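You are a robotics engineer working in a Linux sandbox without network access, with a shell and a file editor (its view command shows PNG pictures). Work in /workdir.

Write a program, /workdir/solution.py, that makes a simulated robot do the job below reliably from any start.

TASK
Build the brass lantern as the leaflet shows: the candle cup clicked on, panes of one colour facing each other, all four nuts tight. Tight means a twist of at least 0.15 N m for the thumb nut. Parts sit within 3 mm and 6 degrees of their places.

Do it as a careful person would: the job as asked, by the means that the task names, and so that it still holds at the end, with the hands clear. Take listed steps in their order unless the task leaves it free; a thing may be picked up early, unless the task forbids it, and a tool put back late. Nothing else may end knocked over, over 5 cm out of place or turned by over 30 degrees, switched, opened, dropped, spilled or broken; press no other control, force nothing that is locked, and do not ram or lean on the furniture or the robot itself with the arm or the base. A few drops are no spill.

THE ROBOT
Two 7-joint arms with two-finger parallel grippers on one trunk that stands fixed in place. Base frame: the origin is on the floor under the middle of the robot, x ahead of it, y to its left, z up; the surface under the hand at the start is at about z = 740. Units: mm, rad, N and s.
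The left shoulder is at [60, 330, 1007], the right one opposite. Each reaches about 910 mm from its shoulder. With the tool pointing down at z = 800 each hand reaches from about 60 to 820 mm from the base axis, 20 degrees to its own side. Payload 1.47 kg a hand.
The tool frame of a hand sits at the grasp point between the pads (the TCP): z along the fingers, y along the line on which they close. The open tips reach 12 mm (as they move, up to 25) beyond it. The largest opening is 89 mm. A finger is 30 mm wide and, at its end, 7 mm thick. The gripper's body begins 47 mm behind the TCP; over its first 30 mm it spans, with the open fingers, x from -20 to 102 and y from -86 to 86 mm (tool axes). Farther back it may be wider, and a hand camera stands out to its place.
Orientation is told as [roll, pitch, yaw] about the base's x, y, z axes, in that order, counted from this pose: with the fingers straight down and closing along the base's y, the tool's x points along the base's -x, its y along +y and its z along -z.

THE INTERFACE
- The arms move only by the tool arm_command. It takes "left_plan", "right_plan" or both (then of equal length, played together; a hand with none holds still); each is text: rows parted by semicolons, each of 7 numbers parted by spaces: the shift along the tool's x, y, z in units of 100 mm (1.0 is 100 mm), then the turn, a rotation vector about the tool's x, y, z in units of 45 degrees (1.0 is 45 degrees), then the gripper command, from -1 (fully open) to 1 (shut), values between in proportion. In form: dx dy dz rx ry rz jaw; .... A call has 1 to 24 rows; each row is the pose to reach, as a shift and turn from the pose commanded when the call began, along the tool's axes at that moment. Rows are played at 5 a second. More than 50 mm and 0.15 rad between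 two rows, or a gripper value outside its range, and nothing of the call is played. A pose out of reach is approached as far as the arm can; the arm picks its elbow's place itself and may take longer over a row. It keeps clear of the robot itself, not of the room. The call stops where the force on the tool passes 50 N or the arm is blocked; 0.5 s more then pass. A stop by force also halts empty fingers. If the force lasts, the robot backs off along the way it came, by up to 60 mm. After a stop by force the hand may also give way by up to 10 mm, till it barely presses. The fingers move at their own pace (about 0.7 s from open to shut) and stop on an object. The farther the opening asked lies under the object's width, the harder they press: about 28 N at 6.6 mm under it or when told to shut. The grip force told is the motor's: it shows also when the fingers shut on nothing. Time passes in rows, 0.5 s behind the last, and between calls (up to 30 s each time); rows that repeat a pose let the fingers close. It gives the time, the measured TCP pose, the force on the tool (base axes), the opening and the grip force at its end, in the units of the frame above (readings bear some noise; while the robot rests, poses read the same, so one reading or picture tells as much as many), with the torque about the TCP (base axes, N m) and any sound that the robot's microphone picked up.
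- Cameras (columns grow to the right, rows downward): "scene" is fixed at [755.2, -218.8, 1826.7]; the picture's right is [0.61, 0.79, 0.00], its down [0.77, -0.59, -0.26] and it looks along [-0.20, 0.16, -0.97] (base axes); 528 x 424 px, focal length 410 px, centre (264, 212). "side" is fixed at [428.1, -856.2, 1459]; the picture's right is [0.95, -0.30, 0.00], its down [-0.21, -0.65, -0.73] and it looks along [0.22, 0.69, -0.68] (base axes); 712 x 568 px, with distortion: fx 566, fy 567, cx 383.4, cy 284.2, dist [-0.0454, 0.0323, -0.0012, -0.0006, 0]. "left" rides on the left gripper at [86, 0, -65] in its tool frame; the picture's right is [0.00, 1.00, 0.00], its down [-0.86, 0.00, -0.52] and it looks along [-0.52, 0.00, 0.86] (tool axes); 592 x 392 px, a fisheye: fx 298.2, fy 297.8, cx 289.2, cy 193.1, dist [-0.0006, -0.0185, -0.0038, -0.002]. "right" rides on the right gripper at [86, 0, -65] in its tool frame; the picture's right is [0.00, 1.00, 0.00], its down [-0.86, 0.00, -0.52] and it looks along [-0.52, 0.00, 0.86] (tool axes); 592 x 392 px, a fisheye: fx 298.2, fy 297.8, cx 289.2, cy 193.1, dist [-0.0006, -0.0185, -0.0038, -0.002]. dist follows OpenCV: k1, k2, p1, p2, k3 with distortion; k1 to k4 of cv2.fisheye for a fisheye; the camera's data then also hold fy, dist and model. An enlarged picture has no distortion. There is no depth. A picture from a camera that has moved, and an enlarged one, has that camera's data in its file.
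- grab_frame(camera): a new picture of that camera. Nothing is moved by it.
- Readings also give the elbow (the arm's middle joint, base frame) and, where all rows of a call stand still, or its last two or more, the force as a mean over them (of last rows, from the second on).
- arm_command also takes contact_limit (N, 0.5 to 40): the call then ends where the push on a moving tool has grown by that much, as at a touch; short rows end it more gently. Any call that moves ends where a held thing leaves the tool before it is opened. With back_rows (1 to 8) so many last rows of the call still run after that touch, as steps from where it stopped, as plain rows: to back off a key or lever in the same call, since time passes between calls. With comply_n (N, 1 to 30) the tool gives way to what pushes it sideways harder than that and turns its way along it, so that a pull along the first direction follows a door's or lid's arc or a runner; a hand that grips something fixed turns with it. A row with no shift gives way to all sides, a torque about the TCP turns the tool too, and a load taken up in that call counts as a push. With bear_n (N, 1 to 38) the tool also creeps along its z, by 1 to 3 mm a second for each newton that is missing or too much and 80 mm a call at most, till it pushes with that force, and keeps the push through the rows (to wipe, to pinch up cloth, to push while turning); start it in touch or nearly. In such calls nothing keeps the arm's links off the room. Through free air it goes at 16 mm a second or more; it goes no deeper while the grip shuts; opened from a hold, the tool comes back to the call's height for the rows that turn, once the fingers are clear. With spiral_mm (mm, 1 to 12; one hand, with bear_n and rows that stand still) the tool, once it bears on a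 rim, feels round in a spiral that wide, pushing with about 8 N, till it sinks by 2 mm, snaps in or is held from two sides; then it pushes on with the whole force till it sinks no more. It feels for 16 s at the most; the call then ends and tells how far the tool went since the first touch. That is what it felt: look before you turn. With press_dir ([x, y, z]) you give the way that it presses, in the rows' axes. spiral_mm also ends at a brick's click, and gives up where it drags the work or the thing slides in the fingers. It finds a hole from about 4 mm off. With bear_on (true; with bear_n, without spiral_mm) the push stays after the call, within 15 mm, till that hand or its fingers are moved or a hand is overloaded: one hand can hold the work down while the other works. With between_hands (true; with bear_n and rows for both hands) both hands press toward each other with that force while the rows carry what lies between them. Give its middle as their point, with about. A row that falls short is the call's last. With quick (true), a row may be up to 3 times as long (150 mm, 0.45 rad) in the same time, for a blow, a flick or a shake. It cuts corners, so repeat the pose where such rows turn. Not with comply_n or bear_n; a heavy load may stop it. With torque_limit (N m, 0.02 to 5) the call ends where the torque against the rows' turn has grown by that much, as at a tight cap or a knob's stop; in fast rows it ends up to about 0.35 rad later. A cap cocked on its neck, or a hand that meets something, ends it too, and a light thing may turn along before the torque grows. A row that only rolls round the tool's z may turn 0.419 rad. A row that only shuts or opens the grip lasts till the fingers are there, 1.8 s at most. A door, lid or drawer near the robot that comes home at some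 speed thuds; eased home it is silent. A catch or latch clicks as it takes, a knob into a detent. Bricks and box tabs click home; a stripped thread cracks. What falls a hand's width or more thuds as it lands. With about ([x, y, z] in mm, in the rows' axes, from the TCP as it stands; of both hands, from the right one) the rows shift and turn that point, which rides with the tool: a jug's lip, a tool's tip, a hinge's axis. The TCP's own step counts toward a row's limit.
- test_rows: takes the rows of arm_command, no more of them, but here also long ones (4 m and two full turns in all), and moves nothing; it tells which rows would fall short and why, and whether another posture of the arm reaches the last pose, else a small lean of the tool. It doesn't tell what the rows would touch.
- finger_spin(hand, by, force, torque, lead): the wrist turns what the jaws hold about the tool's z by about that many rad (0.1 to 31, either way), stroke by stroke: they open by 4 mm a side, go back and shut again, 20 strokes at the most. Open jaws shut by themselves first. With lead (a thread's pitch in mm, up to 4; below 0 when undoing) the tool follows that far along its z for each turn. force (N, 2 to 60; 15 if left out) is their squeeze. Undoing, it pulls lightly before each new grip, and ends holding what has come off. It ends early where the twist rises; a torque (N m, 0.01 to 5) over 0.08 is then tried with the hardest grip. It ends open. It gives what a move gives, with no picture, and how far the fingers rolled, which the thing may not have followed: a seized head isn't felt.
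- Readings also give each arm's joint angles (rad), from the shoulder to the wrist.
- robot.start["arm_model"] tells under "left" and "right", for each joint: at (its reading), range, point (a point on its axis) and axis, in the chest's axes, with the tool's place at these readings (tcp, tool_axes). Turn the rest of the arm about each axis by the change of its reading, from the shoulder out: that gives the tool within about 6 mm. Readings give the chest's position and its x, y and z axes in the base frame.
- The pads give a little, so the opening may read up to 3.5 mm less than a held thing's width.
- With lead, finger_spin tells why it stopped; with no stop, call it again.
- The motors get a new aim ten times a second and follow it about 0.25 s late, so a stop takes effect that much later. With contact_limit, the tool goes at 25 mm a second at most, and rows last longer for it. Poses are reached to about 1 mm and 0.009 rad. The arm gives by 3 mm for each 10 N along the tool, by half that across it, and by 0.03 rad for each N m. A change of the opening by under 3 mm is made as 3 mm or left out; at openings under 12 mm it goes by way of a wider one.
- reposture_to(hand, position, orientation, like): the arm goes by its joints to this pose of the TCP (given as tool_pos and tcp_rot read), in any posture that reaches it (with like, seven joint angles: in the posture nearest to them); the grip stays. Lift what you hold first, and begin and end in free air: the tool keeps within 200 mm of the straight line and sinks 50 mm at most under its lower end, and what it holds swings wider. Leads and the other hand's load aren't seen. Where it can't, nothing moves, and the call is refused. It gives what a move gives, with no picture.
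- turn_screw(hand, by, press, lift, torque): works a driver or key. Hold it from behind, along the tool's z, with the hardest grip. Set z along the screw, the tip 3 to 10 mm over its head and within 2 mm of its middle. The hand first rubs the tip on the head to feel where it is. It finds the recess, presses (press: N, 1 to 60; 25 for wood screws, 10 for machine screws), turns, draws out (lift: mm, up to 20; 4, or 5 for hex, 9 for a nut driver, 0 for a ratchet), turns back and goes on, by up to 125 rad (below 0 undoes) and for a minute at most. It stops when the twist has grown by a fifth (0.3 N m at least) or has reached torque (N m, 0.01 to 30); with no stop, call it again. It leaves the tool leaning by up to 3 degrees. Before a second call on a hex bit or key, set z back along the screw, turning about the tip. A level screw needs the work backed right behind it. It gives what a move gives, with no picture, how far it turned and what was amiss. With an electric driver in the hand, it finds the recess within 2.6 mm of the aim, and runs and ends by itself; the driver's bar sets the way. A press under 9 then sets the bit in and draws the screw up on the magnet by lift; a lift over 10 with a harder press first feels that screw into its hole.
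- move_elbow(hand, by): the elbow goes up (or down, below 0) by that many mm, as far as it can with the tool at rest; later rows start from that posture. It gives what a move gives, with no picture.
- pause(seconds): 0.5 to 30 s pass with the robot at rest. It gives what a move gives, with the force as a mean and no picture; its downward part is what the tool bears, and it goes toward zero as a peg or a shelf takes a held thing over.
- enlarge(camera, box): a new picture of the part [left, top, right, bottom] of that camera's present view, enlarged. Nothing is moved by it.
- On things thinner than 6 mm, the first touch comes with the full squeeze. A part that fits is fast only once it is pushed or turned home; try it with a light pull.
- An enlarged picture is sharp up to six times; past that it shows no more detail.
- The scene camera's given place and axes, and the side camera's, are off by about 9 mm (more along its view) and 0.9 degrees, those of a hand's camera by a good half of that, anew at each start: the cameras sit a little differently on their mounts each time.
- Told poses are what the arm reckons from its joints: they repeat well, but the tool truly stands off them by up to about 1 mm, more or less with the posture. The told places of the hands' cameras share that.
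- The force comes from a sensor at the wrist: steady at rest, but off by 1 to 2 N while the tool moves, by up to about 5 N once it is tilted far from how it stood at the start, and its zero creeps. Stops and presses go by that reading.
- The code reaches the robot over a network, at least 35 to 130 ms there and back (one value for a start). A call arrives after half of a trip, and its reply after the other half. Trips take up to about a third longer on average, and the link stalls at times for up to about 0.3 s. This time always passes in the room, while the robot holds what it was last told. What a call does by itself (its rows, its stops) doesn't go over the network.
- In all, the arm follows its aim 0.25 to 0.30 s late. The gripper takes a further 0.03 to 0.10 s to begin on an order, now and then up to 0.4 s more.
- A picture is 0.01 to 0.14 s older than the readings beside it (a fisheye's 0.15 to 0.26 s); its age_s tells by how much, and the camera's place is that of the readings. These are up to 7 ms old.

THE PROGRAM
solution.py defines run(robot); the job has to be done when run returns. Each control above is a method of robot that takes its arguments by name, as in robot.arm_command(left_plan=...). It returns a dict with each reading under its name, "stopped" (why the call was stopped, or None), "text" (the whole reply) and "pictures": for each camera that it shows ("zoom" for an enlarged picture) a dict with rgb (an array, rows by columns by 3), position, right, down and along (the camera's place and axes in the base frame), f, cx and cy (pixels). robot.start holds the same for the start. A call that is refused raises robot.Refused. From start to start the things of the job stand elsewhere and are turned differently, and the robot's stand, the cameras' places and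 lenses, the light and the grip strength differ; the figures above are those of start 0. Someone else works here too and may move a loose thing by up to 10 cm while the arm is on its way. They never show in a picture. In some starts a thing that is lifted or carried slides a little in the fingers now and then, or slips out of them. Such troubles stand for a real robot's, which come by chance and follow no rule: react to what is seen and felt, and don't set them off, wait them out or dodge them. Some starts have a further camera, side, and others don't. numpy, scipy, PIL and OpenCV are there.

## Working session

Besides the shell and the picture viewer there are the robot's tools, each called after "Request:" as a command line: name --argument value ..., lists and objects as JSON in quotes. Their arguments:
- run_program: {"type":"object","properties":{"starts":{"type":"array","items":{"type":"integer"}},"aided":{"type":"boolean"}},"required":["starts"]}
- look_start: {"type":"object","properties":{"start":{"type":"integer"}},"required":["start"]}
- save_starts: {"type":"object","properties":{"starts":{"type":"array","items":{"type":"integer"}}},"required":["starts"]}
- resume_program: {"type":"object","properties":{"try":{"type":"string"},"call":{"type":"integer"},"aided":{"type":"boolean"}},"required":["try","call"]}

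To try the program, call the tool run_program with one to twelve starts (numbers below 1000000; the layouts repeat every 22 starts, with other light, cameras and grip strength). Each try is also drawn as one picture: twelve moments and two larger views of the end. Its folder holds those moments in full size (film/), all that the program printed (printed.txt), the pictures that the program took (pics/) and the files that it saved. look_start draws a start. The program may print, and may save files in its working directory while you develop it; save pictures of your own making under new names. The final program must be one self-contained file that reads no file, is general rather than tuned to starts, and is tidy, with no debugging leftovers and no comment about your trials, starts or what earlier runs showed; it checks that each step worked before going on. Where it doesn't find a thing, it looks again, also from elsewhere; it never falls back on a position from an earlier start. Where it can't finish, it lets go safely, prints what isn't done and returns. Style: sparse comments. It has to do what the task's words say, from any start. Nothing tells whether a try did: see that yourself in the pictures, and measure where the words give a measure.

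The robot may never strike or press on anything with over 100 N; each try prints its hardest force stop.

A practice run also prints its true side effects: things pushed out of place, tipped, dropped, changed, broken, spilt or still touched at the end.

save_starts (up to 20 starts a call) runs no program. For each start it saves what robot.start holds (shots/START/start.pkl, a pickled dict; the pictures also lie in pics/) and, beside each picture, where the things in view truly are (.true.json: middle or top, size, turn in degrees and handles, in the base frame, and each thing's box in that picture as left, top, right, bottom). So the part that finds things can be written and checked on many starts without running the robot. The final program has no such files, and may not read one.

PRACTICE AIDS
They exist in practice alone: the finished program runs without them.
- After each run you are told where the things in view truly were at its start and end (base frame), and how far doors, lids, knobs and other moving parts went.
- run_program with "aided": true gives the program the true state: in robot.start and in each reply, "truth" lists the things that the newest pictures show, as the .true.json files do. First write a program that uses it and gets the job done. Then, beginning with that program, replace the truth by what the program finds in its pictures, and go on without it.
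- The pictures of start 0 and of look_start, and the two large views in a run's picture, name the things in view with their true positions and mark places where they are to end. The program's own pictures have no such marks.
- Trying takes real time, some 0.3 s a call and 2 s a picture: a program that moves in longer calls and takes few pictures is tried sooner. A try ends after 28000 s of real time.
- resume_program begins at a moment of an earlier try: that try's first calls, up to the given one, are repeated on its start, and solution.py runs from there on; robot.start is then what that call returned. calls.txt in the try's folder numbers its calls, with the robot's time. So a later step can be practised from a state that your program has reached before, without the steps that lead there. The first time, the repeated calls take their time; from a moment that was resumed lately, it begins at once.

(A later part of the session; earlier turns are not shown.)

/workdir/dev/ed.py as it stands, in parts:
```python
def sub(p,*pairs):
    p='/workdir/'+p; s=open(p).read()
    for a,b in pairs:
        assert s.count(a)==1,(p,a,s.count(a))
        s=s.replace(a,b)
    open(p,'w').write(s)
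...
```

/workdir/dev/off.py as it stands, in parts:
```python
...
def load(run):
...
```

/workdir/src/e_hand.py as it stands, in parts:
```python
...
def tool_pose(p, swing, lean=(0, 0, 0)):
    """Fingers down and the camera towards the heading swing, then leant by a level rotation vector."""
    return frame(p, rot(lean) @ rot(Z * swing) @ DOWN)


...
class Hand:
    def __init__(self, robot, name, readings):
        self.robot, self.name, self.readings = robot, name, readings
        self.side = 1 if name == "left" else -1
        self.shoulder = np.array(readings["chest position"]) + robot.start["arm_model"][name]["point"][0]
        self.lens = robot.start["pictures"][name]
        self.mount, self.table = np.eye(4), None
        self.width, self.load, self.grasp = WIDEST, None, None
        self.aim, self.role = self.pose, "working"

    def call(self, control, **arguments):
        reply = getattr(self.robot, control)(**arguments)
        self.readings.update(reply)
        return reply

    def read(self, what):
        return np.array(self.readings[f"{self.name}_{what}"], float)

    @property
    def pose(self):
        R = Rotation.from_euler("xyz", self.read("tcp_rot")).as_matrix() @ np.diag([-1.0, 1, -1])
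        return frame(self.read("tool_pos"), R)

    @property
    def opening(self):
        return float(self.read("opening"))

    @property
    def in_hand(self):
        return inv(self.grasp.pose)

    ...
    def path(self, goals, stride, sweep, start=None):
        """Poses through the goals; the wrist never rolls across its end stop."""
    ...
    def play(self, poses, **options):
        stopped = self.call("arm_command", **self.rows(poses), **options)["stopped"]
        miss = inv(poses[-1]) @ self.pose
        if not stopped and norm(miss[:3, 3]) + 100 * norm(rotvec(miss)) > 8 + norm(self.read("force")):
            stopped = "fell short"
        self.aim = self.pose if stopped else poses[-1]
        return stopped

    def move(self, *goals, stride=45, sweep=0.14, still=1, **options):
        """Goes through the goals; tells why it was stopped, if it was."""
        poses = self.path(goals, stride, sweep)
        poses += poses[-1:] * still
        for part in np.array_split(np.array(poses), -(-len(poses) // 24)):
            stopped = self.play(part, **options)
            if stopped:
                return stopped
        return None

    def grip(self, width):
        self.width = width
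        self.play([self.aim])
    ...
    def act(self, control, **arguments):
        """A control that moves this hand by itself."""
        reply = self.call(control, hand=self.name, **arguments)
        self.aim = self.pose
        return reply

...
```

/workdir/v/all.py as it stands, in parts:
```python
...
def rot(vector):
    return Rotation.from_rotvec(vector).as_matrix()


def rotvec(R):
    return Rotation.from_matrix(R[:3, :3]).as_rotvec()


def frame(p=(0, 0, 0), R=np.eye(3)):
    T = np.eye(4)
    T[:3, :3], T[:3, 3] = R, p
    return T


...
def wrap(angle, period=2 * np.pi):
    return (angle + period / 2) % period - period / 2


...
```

```bash
cd /workdir; cat dev/build.sh dev/dbg.py dev/trace.py dev/e5.py dev/e6.py dev/e7.py dev/off.py dev/ed.py dev/pn.py dev/m.py; ls runs; nproc; free -g
```

```text
#!/bin/bash
cd /workdir; if [ -n "$1" ]; then cat src/*.py dev/dbg.py dev/trace.py dev/$1.py > solution.py; else cat src/*.py > solution.py; fi; python3 -m py_compile solution.py && wc -l solution.py

# ---- development hooks
import pickle as _pk, time as _tm, json as _js
_LOG=open('log.txt','w',buffering=1); _T0=_tm.time()
def log(*a): print(*a,file=_LOG)
def r1(v,n=1): return np.round(np.asarray(v,float),n).tolist()
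def pstr(T): return '%s R%s'%(r1(T[:3,3]),r1(rotvec(T)/DEG))
_call=Hand.call
NCALL=[0]
def _logged(self,control,**k):
    r=_call(self,control,**k); NCALL[0]+=1
    if control in('enlarge','grab_frame'):
        return r
    extra={a:b for a,b in k.items() if not a.endswith('_plan') and a!='hand'}
    n=k.get(self.name+'_plan','').count(';')+1
    tail=[l[:16] if 'as was asked' in l else l[:400] for l in r['text'].split('\n') if not l.startswith(('time','left_','right_','chest','left joints','right joints','truth','stops so far'))]
    log('  #%d %.0fs/%.0f %s %s n%d %s -> %s F%s T%s op%s/%s q%s %s'%(NCALL[0],r.get('time',0),_tm.time()-_T0,self.name[0],control[:5],n,extra or '',r1(self.read('tool_pos')),r1(self.read('force')),r1(self.read('torque'),2),self.opening,self.read('gripper_force'),r1(self.read('joint angles')),tail or ''))
    return r
Hand.call=_logged
def draw(view,items,others=(),name=None):
    im=view.rgb[...,::-1].copy()
    for k,(shape,pose) in enumerate(items):
        e=Edges(view,shape,pose,[o for o in others if o[0] is not shape],500)
        for u in e.pixels: cv2.circle(im,(int(u[0]*16),int(u[1]*16)),10,[(0,255,0),(255,0,255),(0,255,255)][k%3],-1,cv2.LINE_AA,4)
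    if name: cv2.imwrite('d%03d_%s.jpg'%(NCALL[0],name),im,[1,92])
    return im
def truth(readings,name): return [t for t in readings['truth'] if t['name']==name]
def tpose(t): return shift(*t['centre'][:2],t['foot_top_z'][0])@turn(Z,t['yaw']*DEG)
_play=Hand.play
def _pl(self,poses,**k):
    r=_play(self,poses,**k); m=self.pose; g=poses[-1]
    _LOG.seek(_LOG.tell()-1); log(' e%s%s'%(r1(m[:3,3]-g[:3,3]),r1(rotvec(m@inv(g))/DEG,2))); return r
Hand.play=_pl

# ---- tracing
import traceback as _tb
_refine=Fit.refine
LASTFIT=[]
def _ref(self,*a,**k):
    r=_refine(self,*a,**k); LASTFIT.append(self); del LASTFIT[:-40]; return r
Fit.refine=_ref
_pic=Hand.picture
VIEWS=[]; PICLOG=open('views.txt','w',buffering=1)
def _p(self,*a,**k):
    v=_pic(self,*a,**k); v.n=NCALL[0]; VIEWS.append(v); del VIEWS[:-3]; print(NCALL[0],self.name,self.opening,file=PICLOG); return v
Hand.picture=_p
def _wrap(cls,name,after):
    f=getattr(cls,name)
    def g(self,*a,**k):
        t=_tm.time(); before=after(self,'pre',a,None)
        try: r=f(self,*a,**k)
        except Mishap as e:
            log('  !!',name,e); after(self,'fail',a,before); raise
        after(self,'post',a,(before,r,_tm.time()-t)); return r
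    setattr(cls,name,g)
def tnear(b,part):
    tt=[t for t in b.readings.get('truth',[]) if KIND.get(t['name'])==part.kind]
    if not tt: return ''
    t=min(tt,key=lambda t:norm(t['centre']-part.middle)); return 'truth d%s yaw %s tilt %s z%s'%(r1(part.middle-t['centre']),t['yaw'],t['tilt'],t['foot_top_z'])
KIND={'lantern foot':'foot','short candle':'candle','corner post':'post','pierced panel':'panel','orange pane':'pane','blue pane':'pane','domed roof':'roof','candle cup':'cup'}
def listing(b):
    for p in b.parts:
        if p.seat is None: log('    P',p.kind,p.colour,r1(p.middle),'%.2f'%p.score,'tilt %.0f'%(np.arccos(np.clip(p.pose[2,2],-1,1))/DEG),tnear(b,p))
    log('    missing',[(s.kind,s.colour,c) for s,c in b.missing()])
def _sight(b,when,a,x):
    hand,part=a[:2]
    if when=='pre': return part.pose
    log('  sight',part.kind,pstr(part.pose),'scores',[round(float(f.score),2) for f in LASTFIT[-(4 if part.kind=='nut' else 1):]],tnear(b,part))
    draw(VIEWS[-1],[(part.shape,part.pose)],[(p.shape,p.pose) for p in b.parts if p is not part],part.kind)
_wrap(Builder,'sight',_sight)
def _lant(b,when,a,x):
    if when=='pre': return b.foot.pose
    f=LASTFIT[-1]; loads=[(h.load.shape,h.load.pose) for h in b.hands if h.load]
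    log('  lantern',pstr(f.pose),'score %.2f'%f.score,'step',r1(f.step[:3]),r1(f.step[3:]/DEG,2),tnear(b,b.foot))
    it=[(f.shape,f.pose)]
    if f.score<0.45:
      for k,v in enumerate(a[0]): draw(v,it,it+loads,'lantern%d'%k)
_wrap(Builder,'lantern_in',_lant)
def _load(b,when,a,x):
    views,hand=a
    if when=='pre': return hand.in_hand
    f=LASTFIT[-1]; log('  load score %.2f'%f.score,'step',r1(f.step[:3],2),r1(f.step[3:]/DEG,2),'doubt',r1(f.doubt[:3],2),r1(f.doubt[3:]/DEG,2))
    for k,v in enumerate(views): draw(v,[(f.shape,f.pose)],[],'load%d'%k)
_wrap(Builder,'sight_load',_load)
def _conf(b,when,a,x):
    hand,part,seat=a
    if when=='pre': return
    fs=[f for f in LASTFIT if f.shape is part.shape and f.views[-1] is VIEWS[-1]]
    if not fs: return
    f=max(fs,key=lambda f:f.score)
    log('  confirm',part.kind,[round(float(f.score),2) for f in fs[:8]],'best %.2f'%f.score,pstr(inv(b.foot.pose@seat)@f.pose),'n',[len(e.index) for e,_ in f.edges(500)],tnear(b,part))
    for k,v in enumerate(f.views): draw(v,[(f.shape,f.pose)],f.others,'confirm%d'%k)
_wrap(Builder,'confirm',_conf)
def _res(name):
    def h(b,when,a,x):
        if when=='post': log('  %s ->'%name,x[1] if name!='take' else (x[1][0].name,pstr(x[1][0].in_hand)),'%.1fs'%x[2])
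    return h
for _n in ('feel','lower','take','screw_down'): _wrap(Builder,_n,_res(_n))
def _reg(b,when,a,x):
    if when=='pre': save(b,'reg%d'%NCALL[0],[v.n for v in a[0].views])
    else: log('  register',when,x and '%.1fs'%x[2]); listing(b)
_wrap(Builder,'register',_reg)
def _rec(b,when,a,x):
    if when=='pre':
        log('MISHAP',NCALL[0],'try',b.tries,a[0]); print('mishap',NCALL[0],'%.0fs'%b.readings.get('time',0),a[0]); MISHAP[:]=[a[0]]; save(b,'m%d'%NCALL[0])
MISHAP=[]
_wrap(Builder,'recover',_rec)
def _pers(b,when,a,x):
    if when=='pre': log('STEP',len(b.built),a[0].__name__,a[1:3]); save(b,'%s%d'%(a[0].__name__[:3],len(b.built)))
_wrap(Builder,'persist',_pers)
_plan=plan
def plan(hand,part,*a,**k):
    t=_tm.time(); r=_plan(hand,part,*a,**k)
    log('  plan',hand.name,part.kind,r1(part.middle),r and ('cost %.2f'%r[0],pstr(r[1].pose),r[1].opening,'pick',r1(hand.posture(part.pose@r[1].pose),2),r1((part.pose@r[1].pose)[:3,2],2),'place',r1(hand.posture(r[2]@r[1].pose),2),r1((r[2]@r[1].pose)[:3,2],2)),'%.1fs'%(_tm.time()-t)); return r
def _enc(b,v):
    if isinstance(v,Part): return ('PART',b.parts.index(v) if v in b.parts else None)
    if isinstance(v,Grasp): return ('GRASP',tuple(v))
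    return v
def _dec(b,v):
    if isinstance(v,tuple) and len(v)==2 and isinstance(v[0],str):
        if v[0]=='PART': return None if v[1] is None else b.parts[v[1]]
        if v[0]=='GRASP': return Grasp(*v[1])
    return v
def save(b,tag,extra=None):
    st={'parts':[{k:v for k,v in p.__dict__.items() if k!='shape'} for p in b.parts],'n':NCALL[0],'extra':extra,'truth':b.readings.get('truth'),
        'readings':{k:v for k,v in b.readings.items() if k!='pictures'},'mishap':MISHAP and (str(MISHAP[0]),_enc(b,MISHAP[0].part)),
        'more':{k:_enc(b,v) for k,v in b.__dict__.items() if k not in('parts','hands','readings','robot') and not callable(v)},
        'hands':[{k:_enc(b,v) for k,v in h.__dict__.items() if k not in('robot','readings')} for h in b.hands]}
    for h in st['hands']: h['lens']=dict(h['lens'],rgb=h['lens']['rgb'].shape)
    _pk.dump(st,open('st_%s.pkl'%tag,'wb')); log('=== saved',tag,'call',NCALL[0],'time',b.readings.get('time'),'real %.0f'%(_tm.time()-_T0),'cpu %.0f rss %d'%(_tm.process_time(),__import__('resource').getrusage(0).ru_maxrss/1024))
def restore(robot,f):
    st=_pk.load(open('/workdir/runs/'+f,'rb')); b=Builder.__new__(Builder); b.robot=robot; b.readings=dict(st['readings']); b.parts=[]
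    if robot: b.readings.update(robot.start)
    for d in st['parts']: p=Part(d['kind'],d['colour']); p.__dict__.update(d); b.parts.append(p)
    b.hands=[]
    for d in st['hands']:
        h=Hand.__new__(Hand); h.__dict__.update({k:_dec(b,v) for k,v in d.items()}); h.robot=robot; h.readings=b.readings; b.hands.append(h)
        h.lens=dict(h.lens,rgb=np.zeros(h.lens['rgb'],np.uint8))
    NCALL[0]=st['n']; b.__dict__.update({k:_dec(b,v) for k,v in st['more'].items()})
    global ST; ST=st
    if st['mishap']: MISHAP[:]=[Mishap(st['mishap'][0],_dec(b,st['mishap'][1]))]
    return b
_run=run
def run(robot):
    try: _run(robot)
    except Exception as e:
        log(_tb.format_exc()); print(_tb.format_exc()[-500:])
def _quick(self,hand,seat):
    hand.load,hand.width=None,hand.grasp.opening; return True
Builder.screw_down=_quick
_cf=Builder.confirm
def _cq(self,hand,part,seat):
    r=_cf(self,hand,part,seat); return 0 if part.kind=='nut' else r
Builder.confirm=_cq
_run=run
def run(robot):
    try: _run(robot)
    except Exception as e:
        log(_tb.format_exc()); print(_tb.format_exc()[-500:])
def run(robot):
    try:
        b=restore(robot,'014_start7/st_m79.pkl'); h=b.hands[1]; part=h.load
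        log(robot.start['text'])
        h.move(shift(z=25)@h.aim,still=2); A=h.aim
        log('--- holds')
        for k in range(3): h.play([h.aim]*3)
        log('--- down/up')
        for dz in (40,30,20,13,10,7,4,2,0,-5,-10,0,10,0,-10): h.move(shift(z=dz)@A,still=1)
        log('--- side')
        for d in ((.5,0),(1,0),(1.5,0),(2,0),(1.5,0),(1,0),(0,0),(-1,0),(0,0),(0,.5),(0,1),(0,1.5),(0,2),(0,1),(0,0),(0,-1),(0,0)): h.move(shift(*d,-10)@A,still=1)
        log('--- long still')
        for dz in (40,0,-10,20,13): h.move(shift(z=dz)@A,still=8)
        C=shift(-1.5,-1.5,-15)@A
        for name,opt in (('spiral',dict(bear_n=10,spiral_mm=4)),('comply',dict(bear_n=6,comply_n=1))):
            for d in ((0,0),(2,1),(-2,2),(0,-3)):
                log('---',name,d)
                h.move(shift(*d,0)@C,still=2)
                down=h.aim[:3,:3].T@-Z
                try:
                    r=h.call('arm_command',**h.rows([h.aim]*(2 if name=='spiral' else 12)),press_dir=down.tolist(),**opt); h.aim=h.pose
                    log(r['text'].split('\n')[-3:], pstr(inv(C)@h.pose))
                except robot.Refused as e: log('refused',e)
                h.move(shift(z=C[2,3]-h.aim[2,3]+3)@h.aim,stride=8,still=2)
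    except Exception as e:
        log(_tb.format_exc()); print(_tb.format_exc()[-500:])
import glob,os,time,pickle,sys
src=''.join(open(f).read() for f in sorted(glob.glob('/workdir/src/*.py')))
os.chdir('/workdir/v')
exec(compile(src,'/workdir/v/all.py','exec')); open('/workdir/v/all.py','w').write(src)
exec(open('/workdir/dev/dbg0.py').read())
KIND={'lantern foot':'foot','short candle':'candle','corner post':'post','pierced panel':'panel','orange pane':'pane','blue pane':'pane','domed roof':'roof','candle cup':'cup'}
def load(run):
    pics,tr=pickle.load(open(f'/workdir/runs/{run}/survey.pkl','rb'))
    T={}
    for t in tr: T[(t['name'],*t['centre'])]=t
    f=f'/workdir/runs/{run}/mount.pkl'
    if not os.path.exists(f):
        m={}
        for h in pics:
            t0=time.time(); m[h]=calibrate([View(p,np.eye(4)) for p in pics[h]]); print(run,h,pstr(m[h]),round(time.time()-t0,1),'s')
        pickle.dump(m,open(f,'wb'))
    m=pickle.load(open(f,'rb'))
    return {h:[View(p,m[h]) for p in pics[h]] for h in pics},list(T.values())
RUNS=[os.path.basename(os.path.dirname(f)) for f in sorted(glob.glob('/workdir/runs/*/survey.pkl'))]
def rect(v,F,ra,rb,res,grid=10):
    A,B=np.meshgrid(np.arange(ra[0],ra[1],res),np.arange(rb[1],rb[0],-res))
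    u=v.project(apply(F,np.dstack([A,B,0*A]))).astype(np.float32)
    im=cv2.remap(v.rgb[...,::-1].copy(),u[...,0],u[...,1],cv2.INTER_CUBIC); o=im.copy()
    for x in np.arange(np.ceil(ra[0]/grid)*grid,ra[1],grid):
        c=int(round((x-ra[0])/res)); cv2.line(o,(c,0),(c,9999),(0,255,0))
        if round(x/grid)%2==0:
            for q in(im,o): cv2.putText(q,'%g'%x,(c+1,10),0,.35,(255,255,255))
    for y in np.arange(np.ceil(rb[0]/grid)*grid,rb[1],grid):
        c=int(round((rb[1]-y)/res)); cv2.line(o,(0,c),(9999,c),(0,255,0))
        if round(y/grid)%2==0:
            for q in(im,o): cv2.putText(q,'%g'%y,(1,c-1),0,.35,(255,255,255))
    return cv2.addWeighted(im,.8,o,.2,0)
def tile(ims,cols,out):
    H=max(i.shape[0] for i in ims);W=max(i.shape[1] for i in ims)
    o=np.zeros((H*((len(ims)+cols-1)//cols),W*cols,3),np.uint8)
    for k,i in enumerate(ims): o[k//cols*H:k//cols*H+i.shape[0],k%cols*W:k%cols*W+i.shape[1]]=i
    cv2.imwrite(out,o)
import json
class Stub: pass
_tr=open('/workdir/dev/trace.py').read(); import pickle as _pk; NCALL=[0]; MISHAP=[]
exec(_tr[_tr.index('def _enc'):])
def state(run,tag): return restore(None,f'{run}/st_{tag}.pkl')
def picfile(run,n):
    fs=[f for f in sorted(glob.glob(f'/workdir/runs/{run}/pics/*.png'),key=lambda f:int(f.split('/')[-1].split('_')[0])) if '/000_' not in f]
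    rows=[l.split() for l in open(f'/workdir/runs/{run}/views.txt')]
    return {int(r[0]):(f,r[1],float(r[2])) for r,f in zip(rows[::-1],fs[::-1])}[n]
def pic(run,n,b):
    f,name,opening=picfile(run,n); d=json.load(open(f[:-3]+'json')); d['rgb']=cv2.imread(f)[...,::-1].copy()
    for k in('position','right','down','along','dist'):
        if k in d: d[k]=np.array(d[k])
    hand=b.hands[name=='right']; v=View(d,hand.mount,opening,hand.table); v.n=n
    return v
def draw2(view,items,size=None,others=()):
    im=view.rgb[...,::-1].copy()
    for k,(shape,pose) in enumerate(items):
        for u in Edges(view,shape,pose,others,500).pixels: cv2.circle(im,(int(u[0]*16),int(u[1]*16)),10,[(0,255,0),(255,0,255)][k%2],-1,cv2.LINE_AA,4)
    return cv2.resize(im,(size,size*im.shape[0]//im.shape[1]),interpolation=cv2.INTER_AREA) if size else im
def sub(p,*pairs):
    p='/workdir/'+p; s=open(p).read()
    for a,b in pairs:
        assert s.count(a)==1,(p,a,s.count(a))
        s=s.replace(a,b)
    open(p,'w').write(s)
def between(p,a,b,new):
    p='/workdir/'+p; s=open(p).read(); i=s.index(a); j=s.index(b,i) if b else len(s)
    open(p,'w').write(s[:i]+new+s[j:])
import sys,glob
run=sys.argv[1]; fs=[f for f in sorted(glob.glob(f'/workdir/runs/{run}/pics/*.png'),key=lambda f:int(f.split('/')[-1].split('_')[0])) if '/000_' not in f]
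ns=[int(l.split()[0]) for l in open(f'/workdir/runs/{run}/views.txt')]
m=dict(zip(ns[::-1],fs[::-1]))
print(' '.join(m[int(a)] for a in sys.argv[2:]))
import sys,cv2,numpy as np
# usage: m.py out cols scale files...
out,cols,sc=sys.argv[1],int(sys.argv[2]),float(sys.argv[3])
ims=[]
for f in sys.argv[4:]:
    im=cv2.imread(f); im=cv2.resize(im,None,fx=sc,fy=sc,interpolation=cv2.INTER_CUBIC if sc>1 else cv2.INTER_AREA)
    cv2.putText(im,f.split('/')[-1][:-4],(3,14),0,.5,(255,255,255),1); ims.append(im)
H=max(i.shape[0] for i in ims);W=max(i.shape[1] for i in ims)
o=np.zeros((H*((len(ims)+cols-1)//cols),W*cols,3),np.uint8)
for k,i in enumerate(ims): o[k//cols*H:k//cols*H+i.shape[0],k%cols*W:k%cols*W+i.shape[1]]=i
cv2.imwrite(out,o)
002_start1
003_start1
004_start1
005_start1
006_start0
006_start12
006_start14
006_start17
006_start2
006_start6
007_start0
007_start1
007_start6
008_start0
008_start1
008_start3
008_start6
009_start0
009_start1
009_start2
009_start6
010_start6
011_start6
012_start6
013_start0
013_start2
013_start3
013_start4
014_start10
014_start11
014_start2
014_start4
014_start5
014_start7
014_start8
014_start9
015_start7
2
               total        used        free      shared  buff/cache   available
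Mem:               3           0           3           0           0           3
Swap:              0           0           0
```

View /workdir/start0/pics/000_side.png

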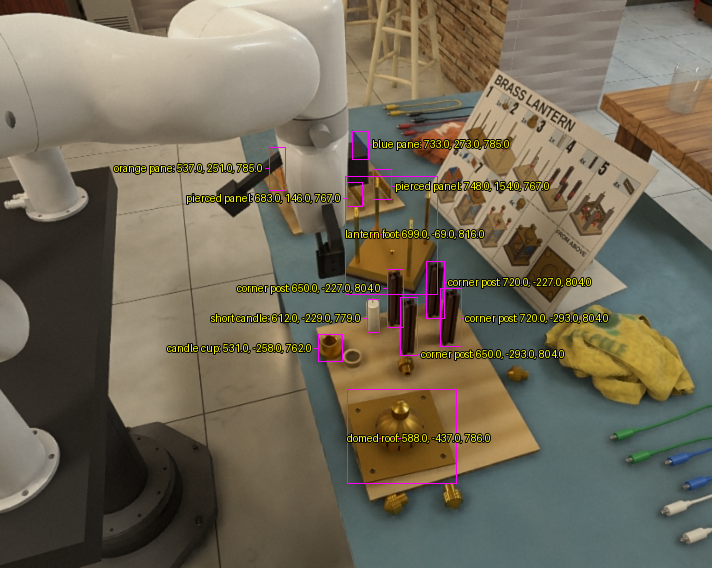

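```bash
cd /workdir; for s in 10 11 2 4 5 7 8 9; do echo "== $s"; head -c 1200 runs/014_start$s/printed.txt; echo; done; grep -n "STEP" runs/014_start10/log.txt | head -30; awk '/STEP 6 /,/STEP 7 /' runs/014_start10/log.txt | cut -c1-260
```

```text
== 10
The lantern is built.

== 11
mishap 182 352s the left hand was stopped: fell short
mishap 183 353s the left hand was stopped: fell short
mishap 184 354s the left hand was stopped: fell short
mishap 185 355s the left hand was stopped: fell short
mishap 186 356s the left hand was stopped: fell short
mishap 187 357s the left hand was stopped: fell short
mishap 188 358s the left hand was stopped: fell short
mishap 189 359s the left hand was stopped: fell short
mishap 190 360s the left hand was stopped: fell short
Gave up: the left hand was stopped: fell short.
Not fitted: panel, panel, pane, pane, pane, pane, roof, nut, nut, nut, nut.

== 2
mishap 70 154s the candle didn't go in
mishap 247 457s the pane can't be gripped
mishap 256 477s the pane can't be gripped
mishap 265 497s the pane can't be gripped
mishap 274 517s the pane can't be gripped
mishap 283 538s the pane can't be gripped
mishap 292 558s the pane can't be gripped
mishap 301 578s the pane can't be gripped
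mishap 310 599s the pane can't be gripped
mishap 319 620s the pane can't be gripped
Gave up: the pane can't be gripped.
Not fitted: pane, pane, roof, nut, nut, nut, nut.

== 4
mishap 300 544s the roof didn't go in
mishap 350 625s the nut met something on its way down
mishap 351 627s the nut can't be gripped
mishap 360 649s the nut can't be gripped
mishap 369 670s the nut can't be gripped
mishap 378 691s the nut can't be gripped
mishap 387 712s the nut can't be gripped
mishap 396 733s the nut can't be gripped
mishap 405 754s the nut can't be gripped
mishap 414 775s the nut can't be gripped
Gave up: the nut can't be gripped.
mishap 423 796s the nut can't be gripped
mishap 432 816s the nut can't be gripped
mishap 441 837s the nut can't be gripped
mishap 451 858s the nut can't be gripped
mishap 460 878s the nut can't be gripped
mishap 470 900s the nut can't be gripped
mishap 480 922s the nut can't be gripped
mishap 489 942s the nut can't be gripped
mishap 498 961s the nut can't be gripped
Gave up: the nut can't be gripped.
Not fitted: nut, nut, nut.

== 5
mishap 37 101s the cup is not where it was
mishap 47 125s the cup is not where it was
mishap 58 154s the cup is not where it was
mishap 69 181s the cup is not where it was
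mishap 80 206s the cup is not where it was
mishap 91 232s the cup is not where it was
mishap 101 254s the cup is not where it was
mishap 113 284s the cup is not where it was
mishap 123 305s the cup is not where it was
Gave up: the cup is not where it was.
Not fitted: cup, candle, post, post, post, post, panel, panel, panel, panel, pane, pane, pane, pane, roof, nut, nut, nut, nut.

== 7
mishap 79 167s the candle didn't go in
mishap 88 180s the candle didn't go in
mishap 97 193s the candle didn't go in
mishap 196 344s the panel is not home
mishap 200 354s the panel is not where it was
mishap 227 410s the panel is not home
mishap 230 419s the panel is not where it was
mishap 256 462s the panel is not home
mishap 259 471s the panel is not where it was
mishap 268 485s the panel can't be gripped
mishap 277 505s the panel can't be gripped
mishap 286 525s the panel can't be gripped
Gave up: the panel can't be gripped.
Not fitted: panel, panel, panel, panel, pane, pane, pane, pane, roof, nut, nut, nut, nut.

== 8
mishap 73 176s the fingers missed the nut
mishap 204 398s the panel slipped out of the fingers
mishap 272 520s the fingers missed the panel
mishap 296 562s the pane can't be gripped
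mishap 304 578s the pane can't be gripped
mishap 313 599s the pane can't be gripped
mishap 322 620s the pane can't be gripped
mishap 331 641s the pane can't be gripped
mishap 340 662s the pane can't be gripped
mishap 349 683s the pane can't be gripped
mishap 358 704s the pane can't be gripped
mishap 367 724s the pane can't be gripped
Gave up: the pane can't be gripped.
Not fitted: pane, pane, pane, pane, roof, nut, nut, nut, nut.

== 9
mishap 37 105s the nut slipped out of the fingers
mishap 195 370s the panel slipped out of the fingers
mishap 205 388s the panel can't be gripped
mishap 214 409s the panel can't be gripped
mishap 223 429s the panel can't be gripped
mishap 232 449s the panel can't be gripped
mishap 241 469s the panel can't be gripped
mishap 250 490s the panel can't be gripped
mishap 259 510s the panel can't be gripped
mishap 268 530s the panel can't be gripped
Gave up: the panel can't be gripped.
Not fitted: panel, panel, panel, pane, pane, pane, pane, roof, nut, nut, nut, nut.

41:STEP 0 secure_nuts ()
43:STEP 0 fetch_foot ()
55:STEP 0 fit_on ('cup', 'brass')
87:STEP 1 fit_on ('candle', 'white')
117:STEP 2 fit_on ('post', 'dark')
144:STEP 3 fit_on ('post', 'dark')
171:STEP 4 fit_on ('post', 'dark')
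198:STEP 5 fit_on ('post', 'dark')
225:STEP 6 fit_on ('panel', 'brass')
252:STEP 7 fit_on ('panel', 'brass')
279:STEP 8 fit_on ('panel', 'brass')
304:STEP 9 fit_on ('panel', 'brass')
329:STEP 10 fit_on ('pane', 'blue')
356:STEP 11 fit_on ('pane', 'orange')
383:STEP 12 fit_on ('pane', 'blue')
410:STEP 13 fit_on ('pane', 'orange')
437:STEP 14 fit_on ('roof', 'brass')
464:STEP 15 fit_on ('nut', 'brass')
529:STEP 16 fit_on ('nut', 'brass')
583:STEP 17 fit_on ('nut', 'brass')
652:STEP 18 fit_on ('nut', 'brass')
700:STEP 19 put_down ()
702:STEP 19 stand_clear ()
STEP 6 fit_on ('panel', 'brass')
=== saved fit6 call 139 time 262.4 real 307 cpu 24 rss 486
  plan left panel [541.1, 196.3, 766.1] ('cost 0.10', '[0.0, 0.0, 42.6] R[0.0, 180.0, 0.0]', 19, 'pick', [226.41, 0.64, -1.21, 0.01], [0.01, 0.01, -1.0], 'place', [151.57, 0.83, 0.89, 0.0], [-0.0, 0.0, -1.0]) 0.1s
  plan right panel [541.1, 196.3, 766.1] ('cost 0.16', '[-1.4, 0.0, 42.5] R[179.8, 0.0, 7.9]', 19, 'pick', [29.75, 1.04, 0.87, 0.07], [0.0, 0.09, -1.0], 'place', [132.96, 0.77, -0.33, 0.03], [0.08, 0.03, -1.0]) 0.0s
  #140 266s/309 l arm_c n10  -> [349.7, 439.7, 1020.5] F[-0.6, 0.3, -0.1] T[-0.06, -0.1, 0.0] op88.8/0.1 q[-0.4, 1.4, 0.5] 
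  #141 270s/312 r arm_c n19  -> [540.8, 190.1, 845.5] F[-0.3, 0.0, -0.6] T[0.01, -0.05, -0.01] op19.2/0.0 q[-0.2, 1.2, -0.8] 
  sight panel [538.7, 195.8, 749.7] R[4.3, 3.2, 94.3] scores [0.75] truth d[-1.8, -0.3, 0.7] yaw -86.0 tilt 0 z[749.0, 785.0]
  #143 271s/314 r arm_c n2  -> [538.8, 190.7, 832.4] F[-0.5, -0.1, -0.4] T[0.02, -0.07, 0.0] op19.2/0.0 q[-0.2, 1.1, -0.8] 
  #144 274s/315 r arm_c n8 {'contact_limit': 4} -> [538.3, 195.1, 792.4] F[-0.2, -0.2, -0.4] T[0.04, -0.03, 0.0] op19.2/0.1 q[-0.2, 1.1, -0.8] 
  feel -> 0.0 1.7s
  #145 275s/317 r arm_c n1  -> [539.8, 194.7, 793.1] F[2.4, -0.3, -0.1] T[0.03, -0.13, -0.02] op3.2/25.3 q[-0.2, 1.1, -0.8] 
  take -> ('right', '[-2.4, -0.0, 42.5] R[179.8, 0.0, 7.9]') 9.5s
  #146 277s/318 r arm_c n3  -> [538.5, 194.7, 827.4] F[-0.6, -0.4, -1.8] T[0.07, -0.1, -0.02] op3.2/25.0 q[-0.2, 1.2, -0.8] 
  #147 281s/324 r arm_c n20  -> [547.8, 37.2, 949.8] F[-0.6, -0.1, -1.3] T[0.03, -0.09, 0.0] op3.2/25.2 q[-0.0, 1.1, 0.3] 
  #149 284s/328 l arm_c n10  -> [455.2, 272.0, 1038.9] F[-0.5, 0.8, 1.0] T[-0.06, 0.0, -0.02] op88.8/0.1 q[-0.1, 0.7, 0.4] 
  lantern [565.4, -9.7, 739.7] R[-0.0, 0.1, 19.8] score 0.67 step [-0.4, 0.2, -1.1] [-0.0, 0.12, -0.09] truth d[-0.1, 0.3, 0.8] yaw -70.0 tilt 0 z[740.0, 892.0]
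  lantern [566.3, -8.7, 740.1] R[0.0, -0.0, 20.0] score 0.66 step [1.0, 0.7, 0.5] [-0.0, -0.04, 0.2] truth d[-0.5, 0.3, -0.3] yaw -70.0 tilt 0 z[740.0, 892.0]
  load score 0.58 step [-2.23, 0.05, 1.26] [-0.04, -0.27, 0.21] doubt [0.07, 0.06, 0.1] [0.21, 0.17, 0.12]
  #151 286s/331 r arm_c n3  -> [549.1, 38.2, 924.2] F[-0.4, -0.1, -1.0] T[0.02, -0.05, 0.0] op3.2/24.9 q[-0.0, 1.0, 0.3] 
  #152 291s/338 r arm_c n8 {'contact_limit': 12} -> [549.2, 37.4, 815.4] F[-0.5, -0.1, -1.0] T[0.02, -0.08, 0.0] op3.2/25.1 q[-0.1, 0.8, 0.3] 
  feel -> 0.0 7.8s
  lower -> 8.0 7.8s
  #153 292s/340 r arm_c n1  -> [549.2, 37.4, 815.5] F[-0.5, 0.0, -0.5] T[0.01, -0.07, 0.0] op18.9/0.1 q[-0.1, 0.8, 0.3] 
  #154 294s/341 r arm_c n7  -> [550.0, 37.7, 932.7] F[-0.4, -0.1, -0.5] T[0.02, -0.06, 0.01] op18.9/0.0 q[-0.1, 1.1, 0.3] 
  lantern [565.5, -9.7, 739.8] R[0.1, 0.1, 19.8] score 0.71 step [0.1, -0.1, 0.1] [0.07, 0.07, 0.03] truth d[-0.5, 0.3, -0.3] yaw -70.0 tilt 0 z[740.0, 892.0]
  lantern [566.3, -8.5, 740.3] R[0.0, -0.0, 20.0] score 0.60 step [1.1, 0.8, 0.6] [-0.0, -0.04, 0.14] truth d[-0.5, 0.3, -0.3] yaw -70.0 tilt 0 z[740.0, 892.0]
  confirm panel [0.41, 0.4, 0.15, 0.11, 0.08, 0.11, 0.16, 0.2] best 0.41 [0.1, 0.2, 0.5] R[-0.1, 0.2, -0.3] n [56, 208] truth d[-0.5, -0.4, 0.2] yaw -160.0 tilt 0 z[764.0, 800.0]
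STEP 7 fit_on ('panel', 'brass')
```

```bash
cd /workdir; cp -r src v/src_014; cat > v/p1.py <<'EOF'
import sys; sys.path.insert(0,'/workdir/dev')
from ed import *
# ---- hand
sub('src/e_hand.py',
('''        self.aim, self.role = self.pose, "working"
''','''        self.aim, self.drift, self.role = self.pose, 1.0, "working"
'''),
('''    @property
    def twisted(self):
        forearm, bend = self.read("joint angles")[4:6]
        return abs(forearm) > 1.8 or bend < -0.3
''','''    def wound(self, outward):
        """Whether a joint is on its way to its stop, or would be if the arm reached outward."""
        base, lean, upper, _, forearm, bend, _ = self.read("joint angles")
        return max(abs(base) - 0.4, abs(upper) - 0.4, abs(forearm)) > 1.8 or bend < -0.3 or (
            outward and lean < 0 and abs(upper) > 0.45)
'''),
('''        self.aim = self.pose if stopped else poses[-1]
        return stopped
''','''        self.aim, self.drift = (self.pose, 1.0) if stopped else (poses[-1], self.drift)
        return stopped

    def settle(self):
        """Rows count from the commanded pose, which is never told; at rest in free air the measured one shows it."""
        miss = inv(self.aim) @ self.pose
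        self.aim = self.aim @ frame(self.drift * miss[:3, 3], rot(self.drift * rotvec(miss)))
        self.drift = max(self.drift / (1 + self.drift), 0.25)
'''),
('''            if stopped:
                return stopped
        return None
''','''            if stopped:
                return stopped
        if still:
            self.settle()
        return None
'''),
('''        self.aim = self.pose
        return reply

    def untwist(self):
        like = [*self.read("joint angles")[:4].tolist(), 0, 1.3, 0]
        R = tool_pose((0, 0, 0), self.bearing(self.aim))[:3, :3] @ np.diag([-1.0, 1, -1])
        self.act("reposture_to", position=self.aim[:3, 3].tolist(),
                 orientation=Rotation.from_matrix(R).as_euler("xyz").tolist(), like=like)
''','''        self.aim, self.drift = self.pose, 1.0
        return reply

    def unwind(self):
        """Takes up the plainest posture, high over the hand's own side of the table."""
        for bearing in (0.25, 0.6):
            position = self.shoulder + rot(Z * self.side * bearing) @ (560, 0, 45)
            with suppress(self.robot.Refused):
                return self.act("reposture_to", position=position.tolist(), like=[-bearing, 0.3, 0, 2.2, 0, 1.4, 0],
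                                orientation=[0, 0, wrap(self.side * bearing + np.pi)])["stopped"]
        return None
'''))
EOF
python3 v/p1.py; python3 - <<'EOF'
import pickle,numpy as np
s=pickle.load(open('/workdir/shots/0/start.pkl','rb'))
for h in ('left','right'):
    m=s['arm_model'][h]; print(h,{k:np.round(v,2).tolist() for k,v in m.items() if k in('axis','at')})
EOF
grep -h "STEP 0 fit_on" -B22 runs/014_start5/log.txt | cut -c1-200 | head -60; cat dev/t13.py
```

```text
left {'at': [0.36, -0.01, 0.12, 1.83, 0.0, 1.32, -2.67], 'axis': [[0.0, 0.0, -1.0], [0.35, 0.94, 0.0], [0.01, -0.0, -1.0], [0.46, 0.89, 0.0], [-0.86, 0.44, 0.25], [0.46, 0.89, 0.0], [-0.0, -0.0, 1.0]]}
right {'at': [-1.48, 0.6, 1.82, 1.9, -0.58, 1.44, -2.66], 'axis': [[0.0, 0.0, 1.0], [1.0, 0.09, 0.0], [0.05, -0.56, 0.83], [-0.32, 0.77, 0.55], [0.88, 0.46, -0.13], [-0.46, 0.89, -0.0], [0.0, -0.0, -1.0]]}
    P nut brass [507.8, -167.3, 759.8] 0.65 tilt 144 
    P nut brass [545.8, -521.5, 754.4] 0.61 tilt 144 
    missing []
STEP 0 secure_nuts ()
=== saved sec0 call 26 time 65.6 real 88 cpu 15 rss 292
  plan left nut [507.8, -167.3, 759.8] None 0.3s
  plan right nut [507.8, -167.3, 759.8] None 0.2s
  plan left nut [507.8, -167.3, 759.8] None 0.2s
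  plan right nut [507.8, -167.3, 759.8] None 0.4s
  !! take the nut can't be gripped
STEP 0 fetch_foot ()
=== saved fet0 call 26 time 65.6 real 90 cpu 16 rss 385
  #27 84s/100 r arm_c n17  -> [612.0, 45.1, 950.8] F[-0.1, 0.2, 0.0] T[-0.03, -0.01, 0.01] op29.5/0.0 q[-0.1, 1.4, 0.4] 
  lantern [672.9, 9.2, 740.2] R[-0.0, 0.1, 15.0] score 0.70 step [-0.9, -0.3, 0.2] [0.01, 0.1, -0.16] truth d[-0.1, -0.3, 0.0] yaw 15.0 tilt 0 z[740.0, 892.0]
  #29 85s/103 r arm_c n2  -> [612.2, 44.1, 931.6] F[0.1, 0.2, -0.1] T[-0.02, 0.02, 0.01] op29.5/0.1 q[-0.1, 1.3, 0.4] 
  #30 88s/105 r arm_c n2 {'contact_limit': 4} -> [612.2, 44.6, 876.6] F[-0.2, -0.1, -0.1] T[0.02, -0.03, 0.02] op29.5/0.2 q[-0.1, 1.2, 0.4] 
  feel -> 0.0 1.6s
  #31 89s/105 r arm_c n1  -> [612.0, 44.7, 876.3] F[-0.9, 0.5, -0.3] T[0.0, 0.04, 0.03] op6.0/28.1 q[-0.1, 1.2, 0.4] 
  #32 92s/109 r arm_c n12  -> [499.2, 17.3, 876.5] F[3.9, 1.1, -0.3] T[0.0, -0.1, 0.14] op7.6/28.2 q[-0.1, 0.9, 0.5] 
  #33 93s/109 r arm_c n1  -> [497.5, 18.0, 877.4] F[0.0, 0.2, -0.2] T[-0.03, 0.01, 0.0] op30.4/0.0 q[-0.1, 1.0, 0.5] 
  #34 95s/110 r arm_c n5  -> [496.8, 18.5, 952.7] F[-0.1, 0.1, -0.1] T[-0.01, 0.0, 0.01] op30.4/0.0 q[-0.1, 1.1, 0.5] 
  lantern [569.5, 3.8, 740.3] R[0.0, -0.0, 33.9] score 0.62 step [0.0, -0.0, 0.1] [0.03, -0.05, -0.01] truth d[-0.5, -0.2, 0.2] yaw 34.0 tilt 0 z[740.0, 892.0]
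STEP 0 fit_on ('cup', 'brass')
exec(open('/workdir/dev/off.py').read())
run=sys.argv[1]; tag=sys.argv[2]
b=state(run,tag); views=[pic(run,n,b) for n in ST['extra']]
print(ST['extra'])
S=Survey(views,WORK_AREA)
_c=Survey.confirm
def conf(self,g,k):
    p=_c(self,g,k)
    if g[0].kind=='nut': print('     try',g[0].kind,r1(g[0].middle),'->',p and (r1(p.middle),round(float(p.score),2),r1(p.pose[:3,2],2)))
    return p
Survey.confirm=conf
t0=time.time(); b.outline=S.table_outline(); b.parts=[]; b.register(S); print(time.time()-t0)
for p in b.parts: print(p.kind,r1(p.middle),'%.2f'%p.score)
```

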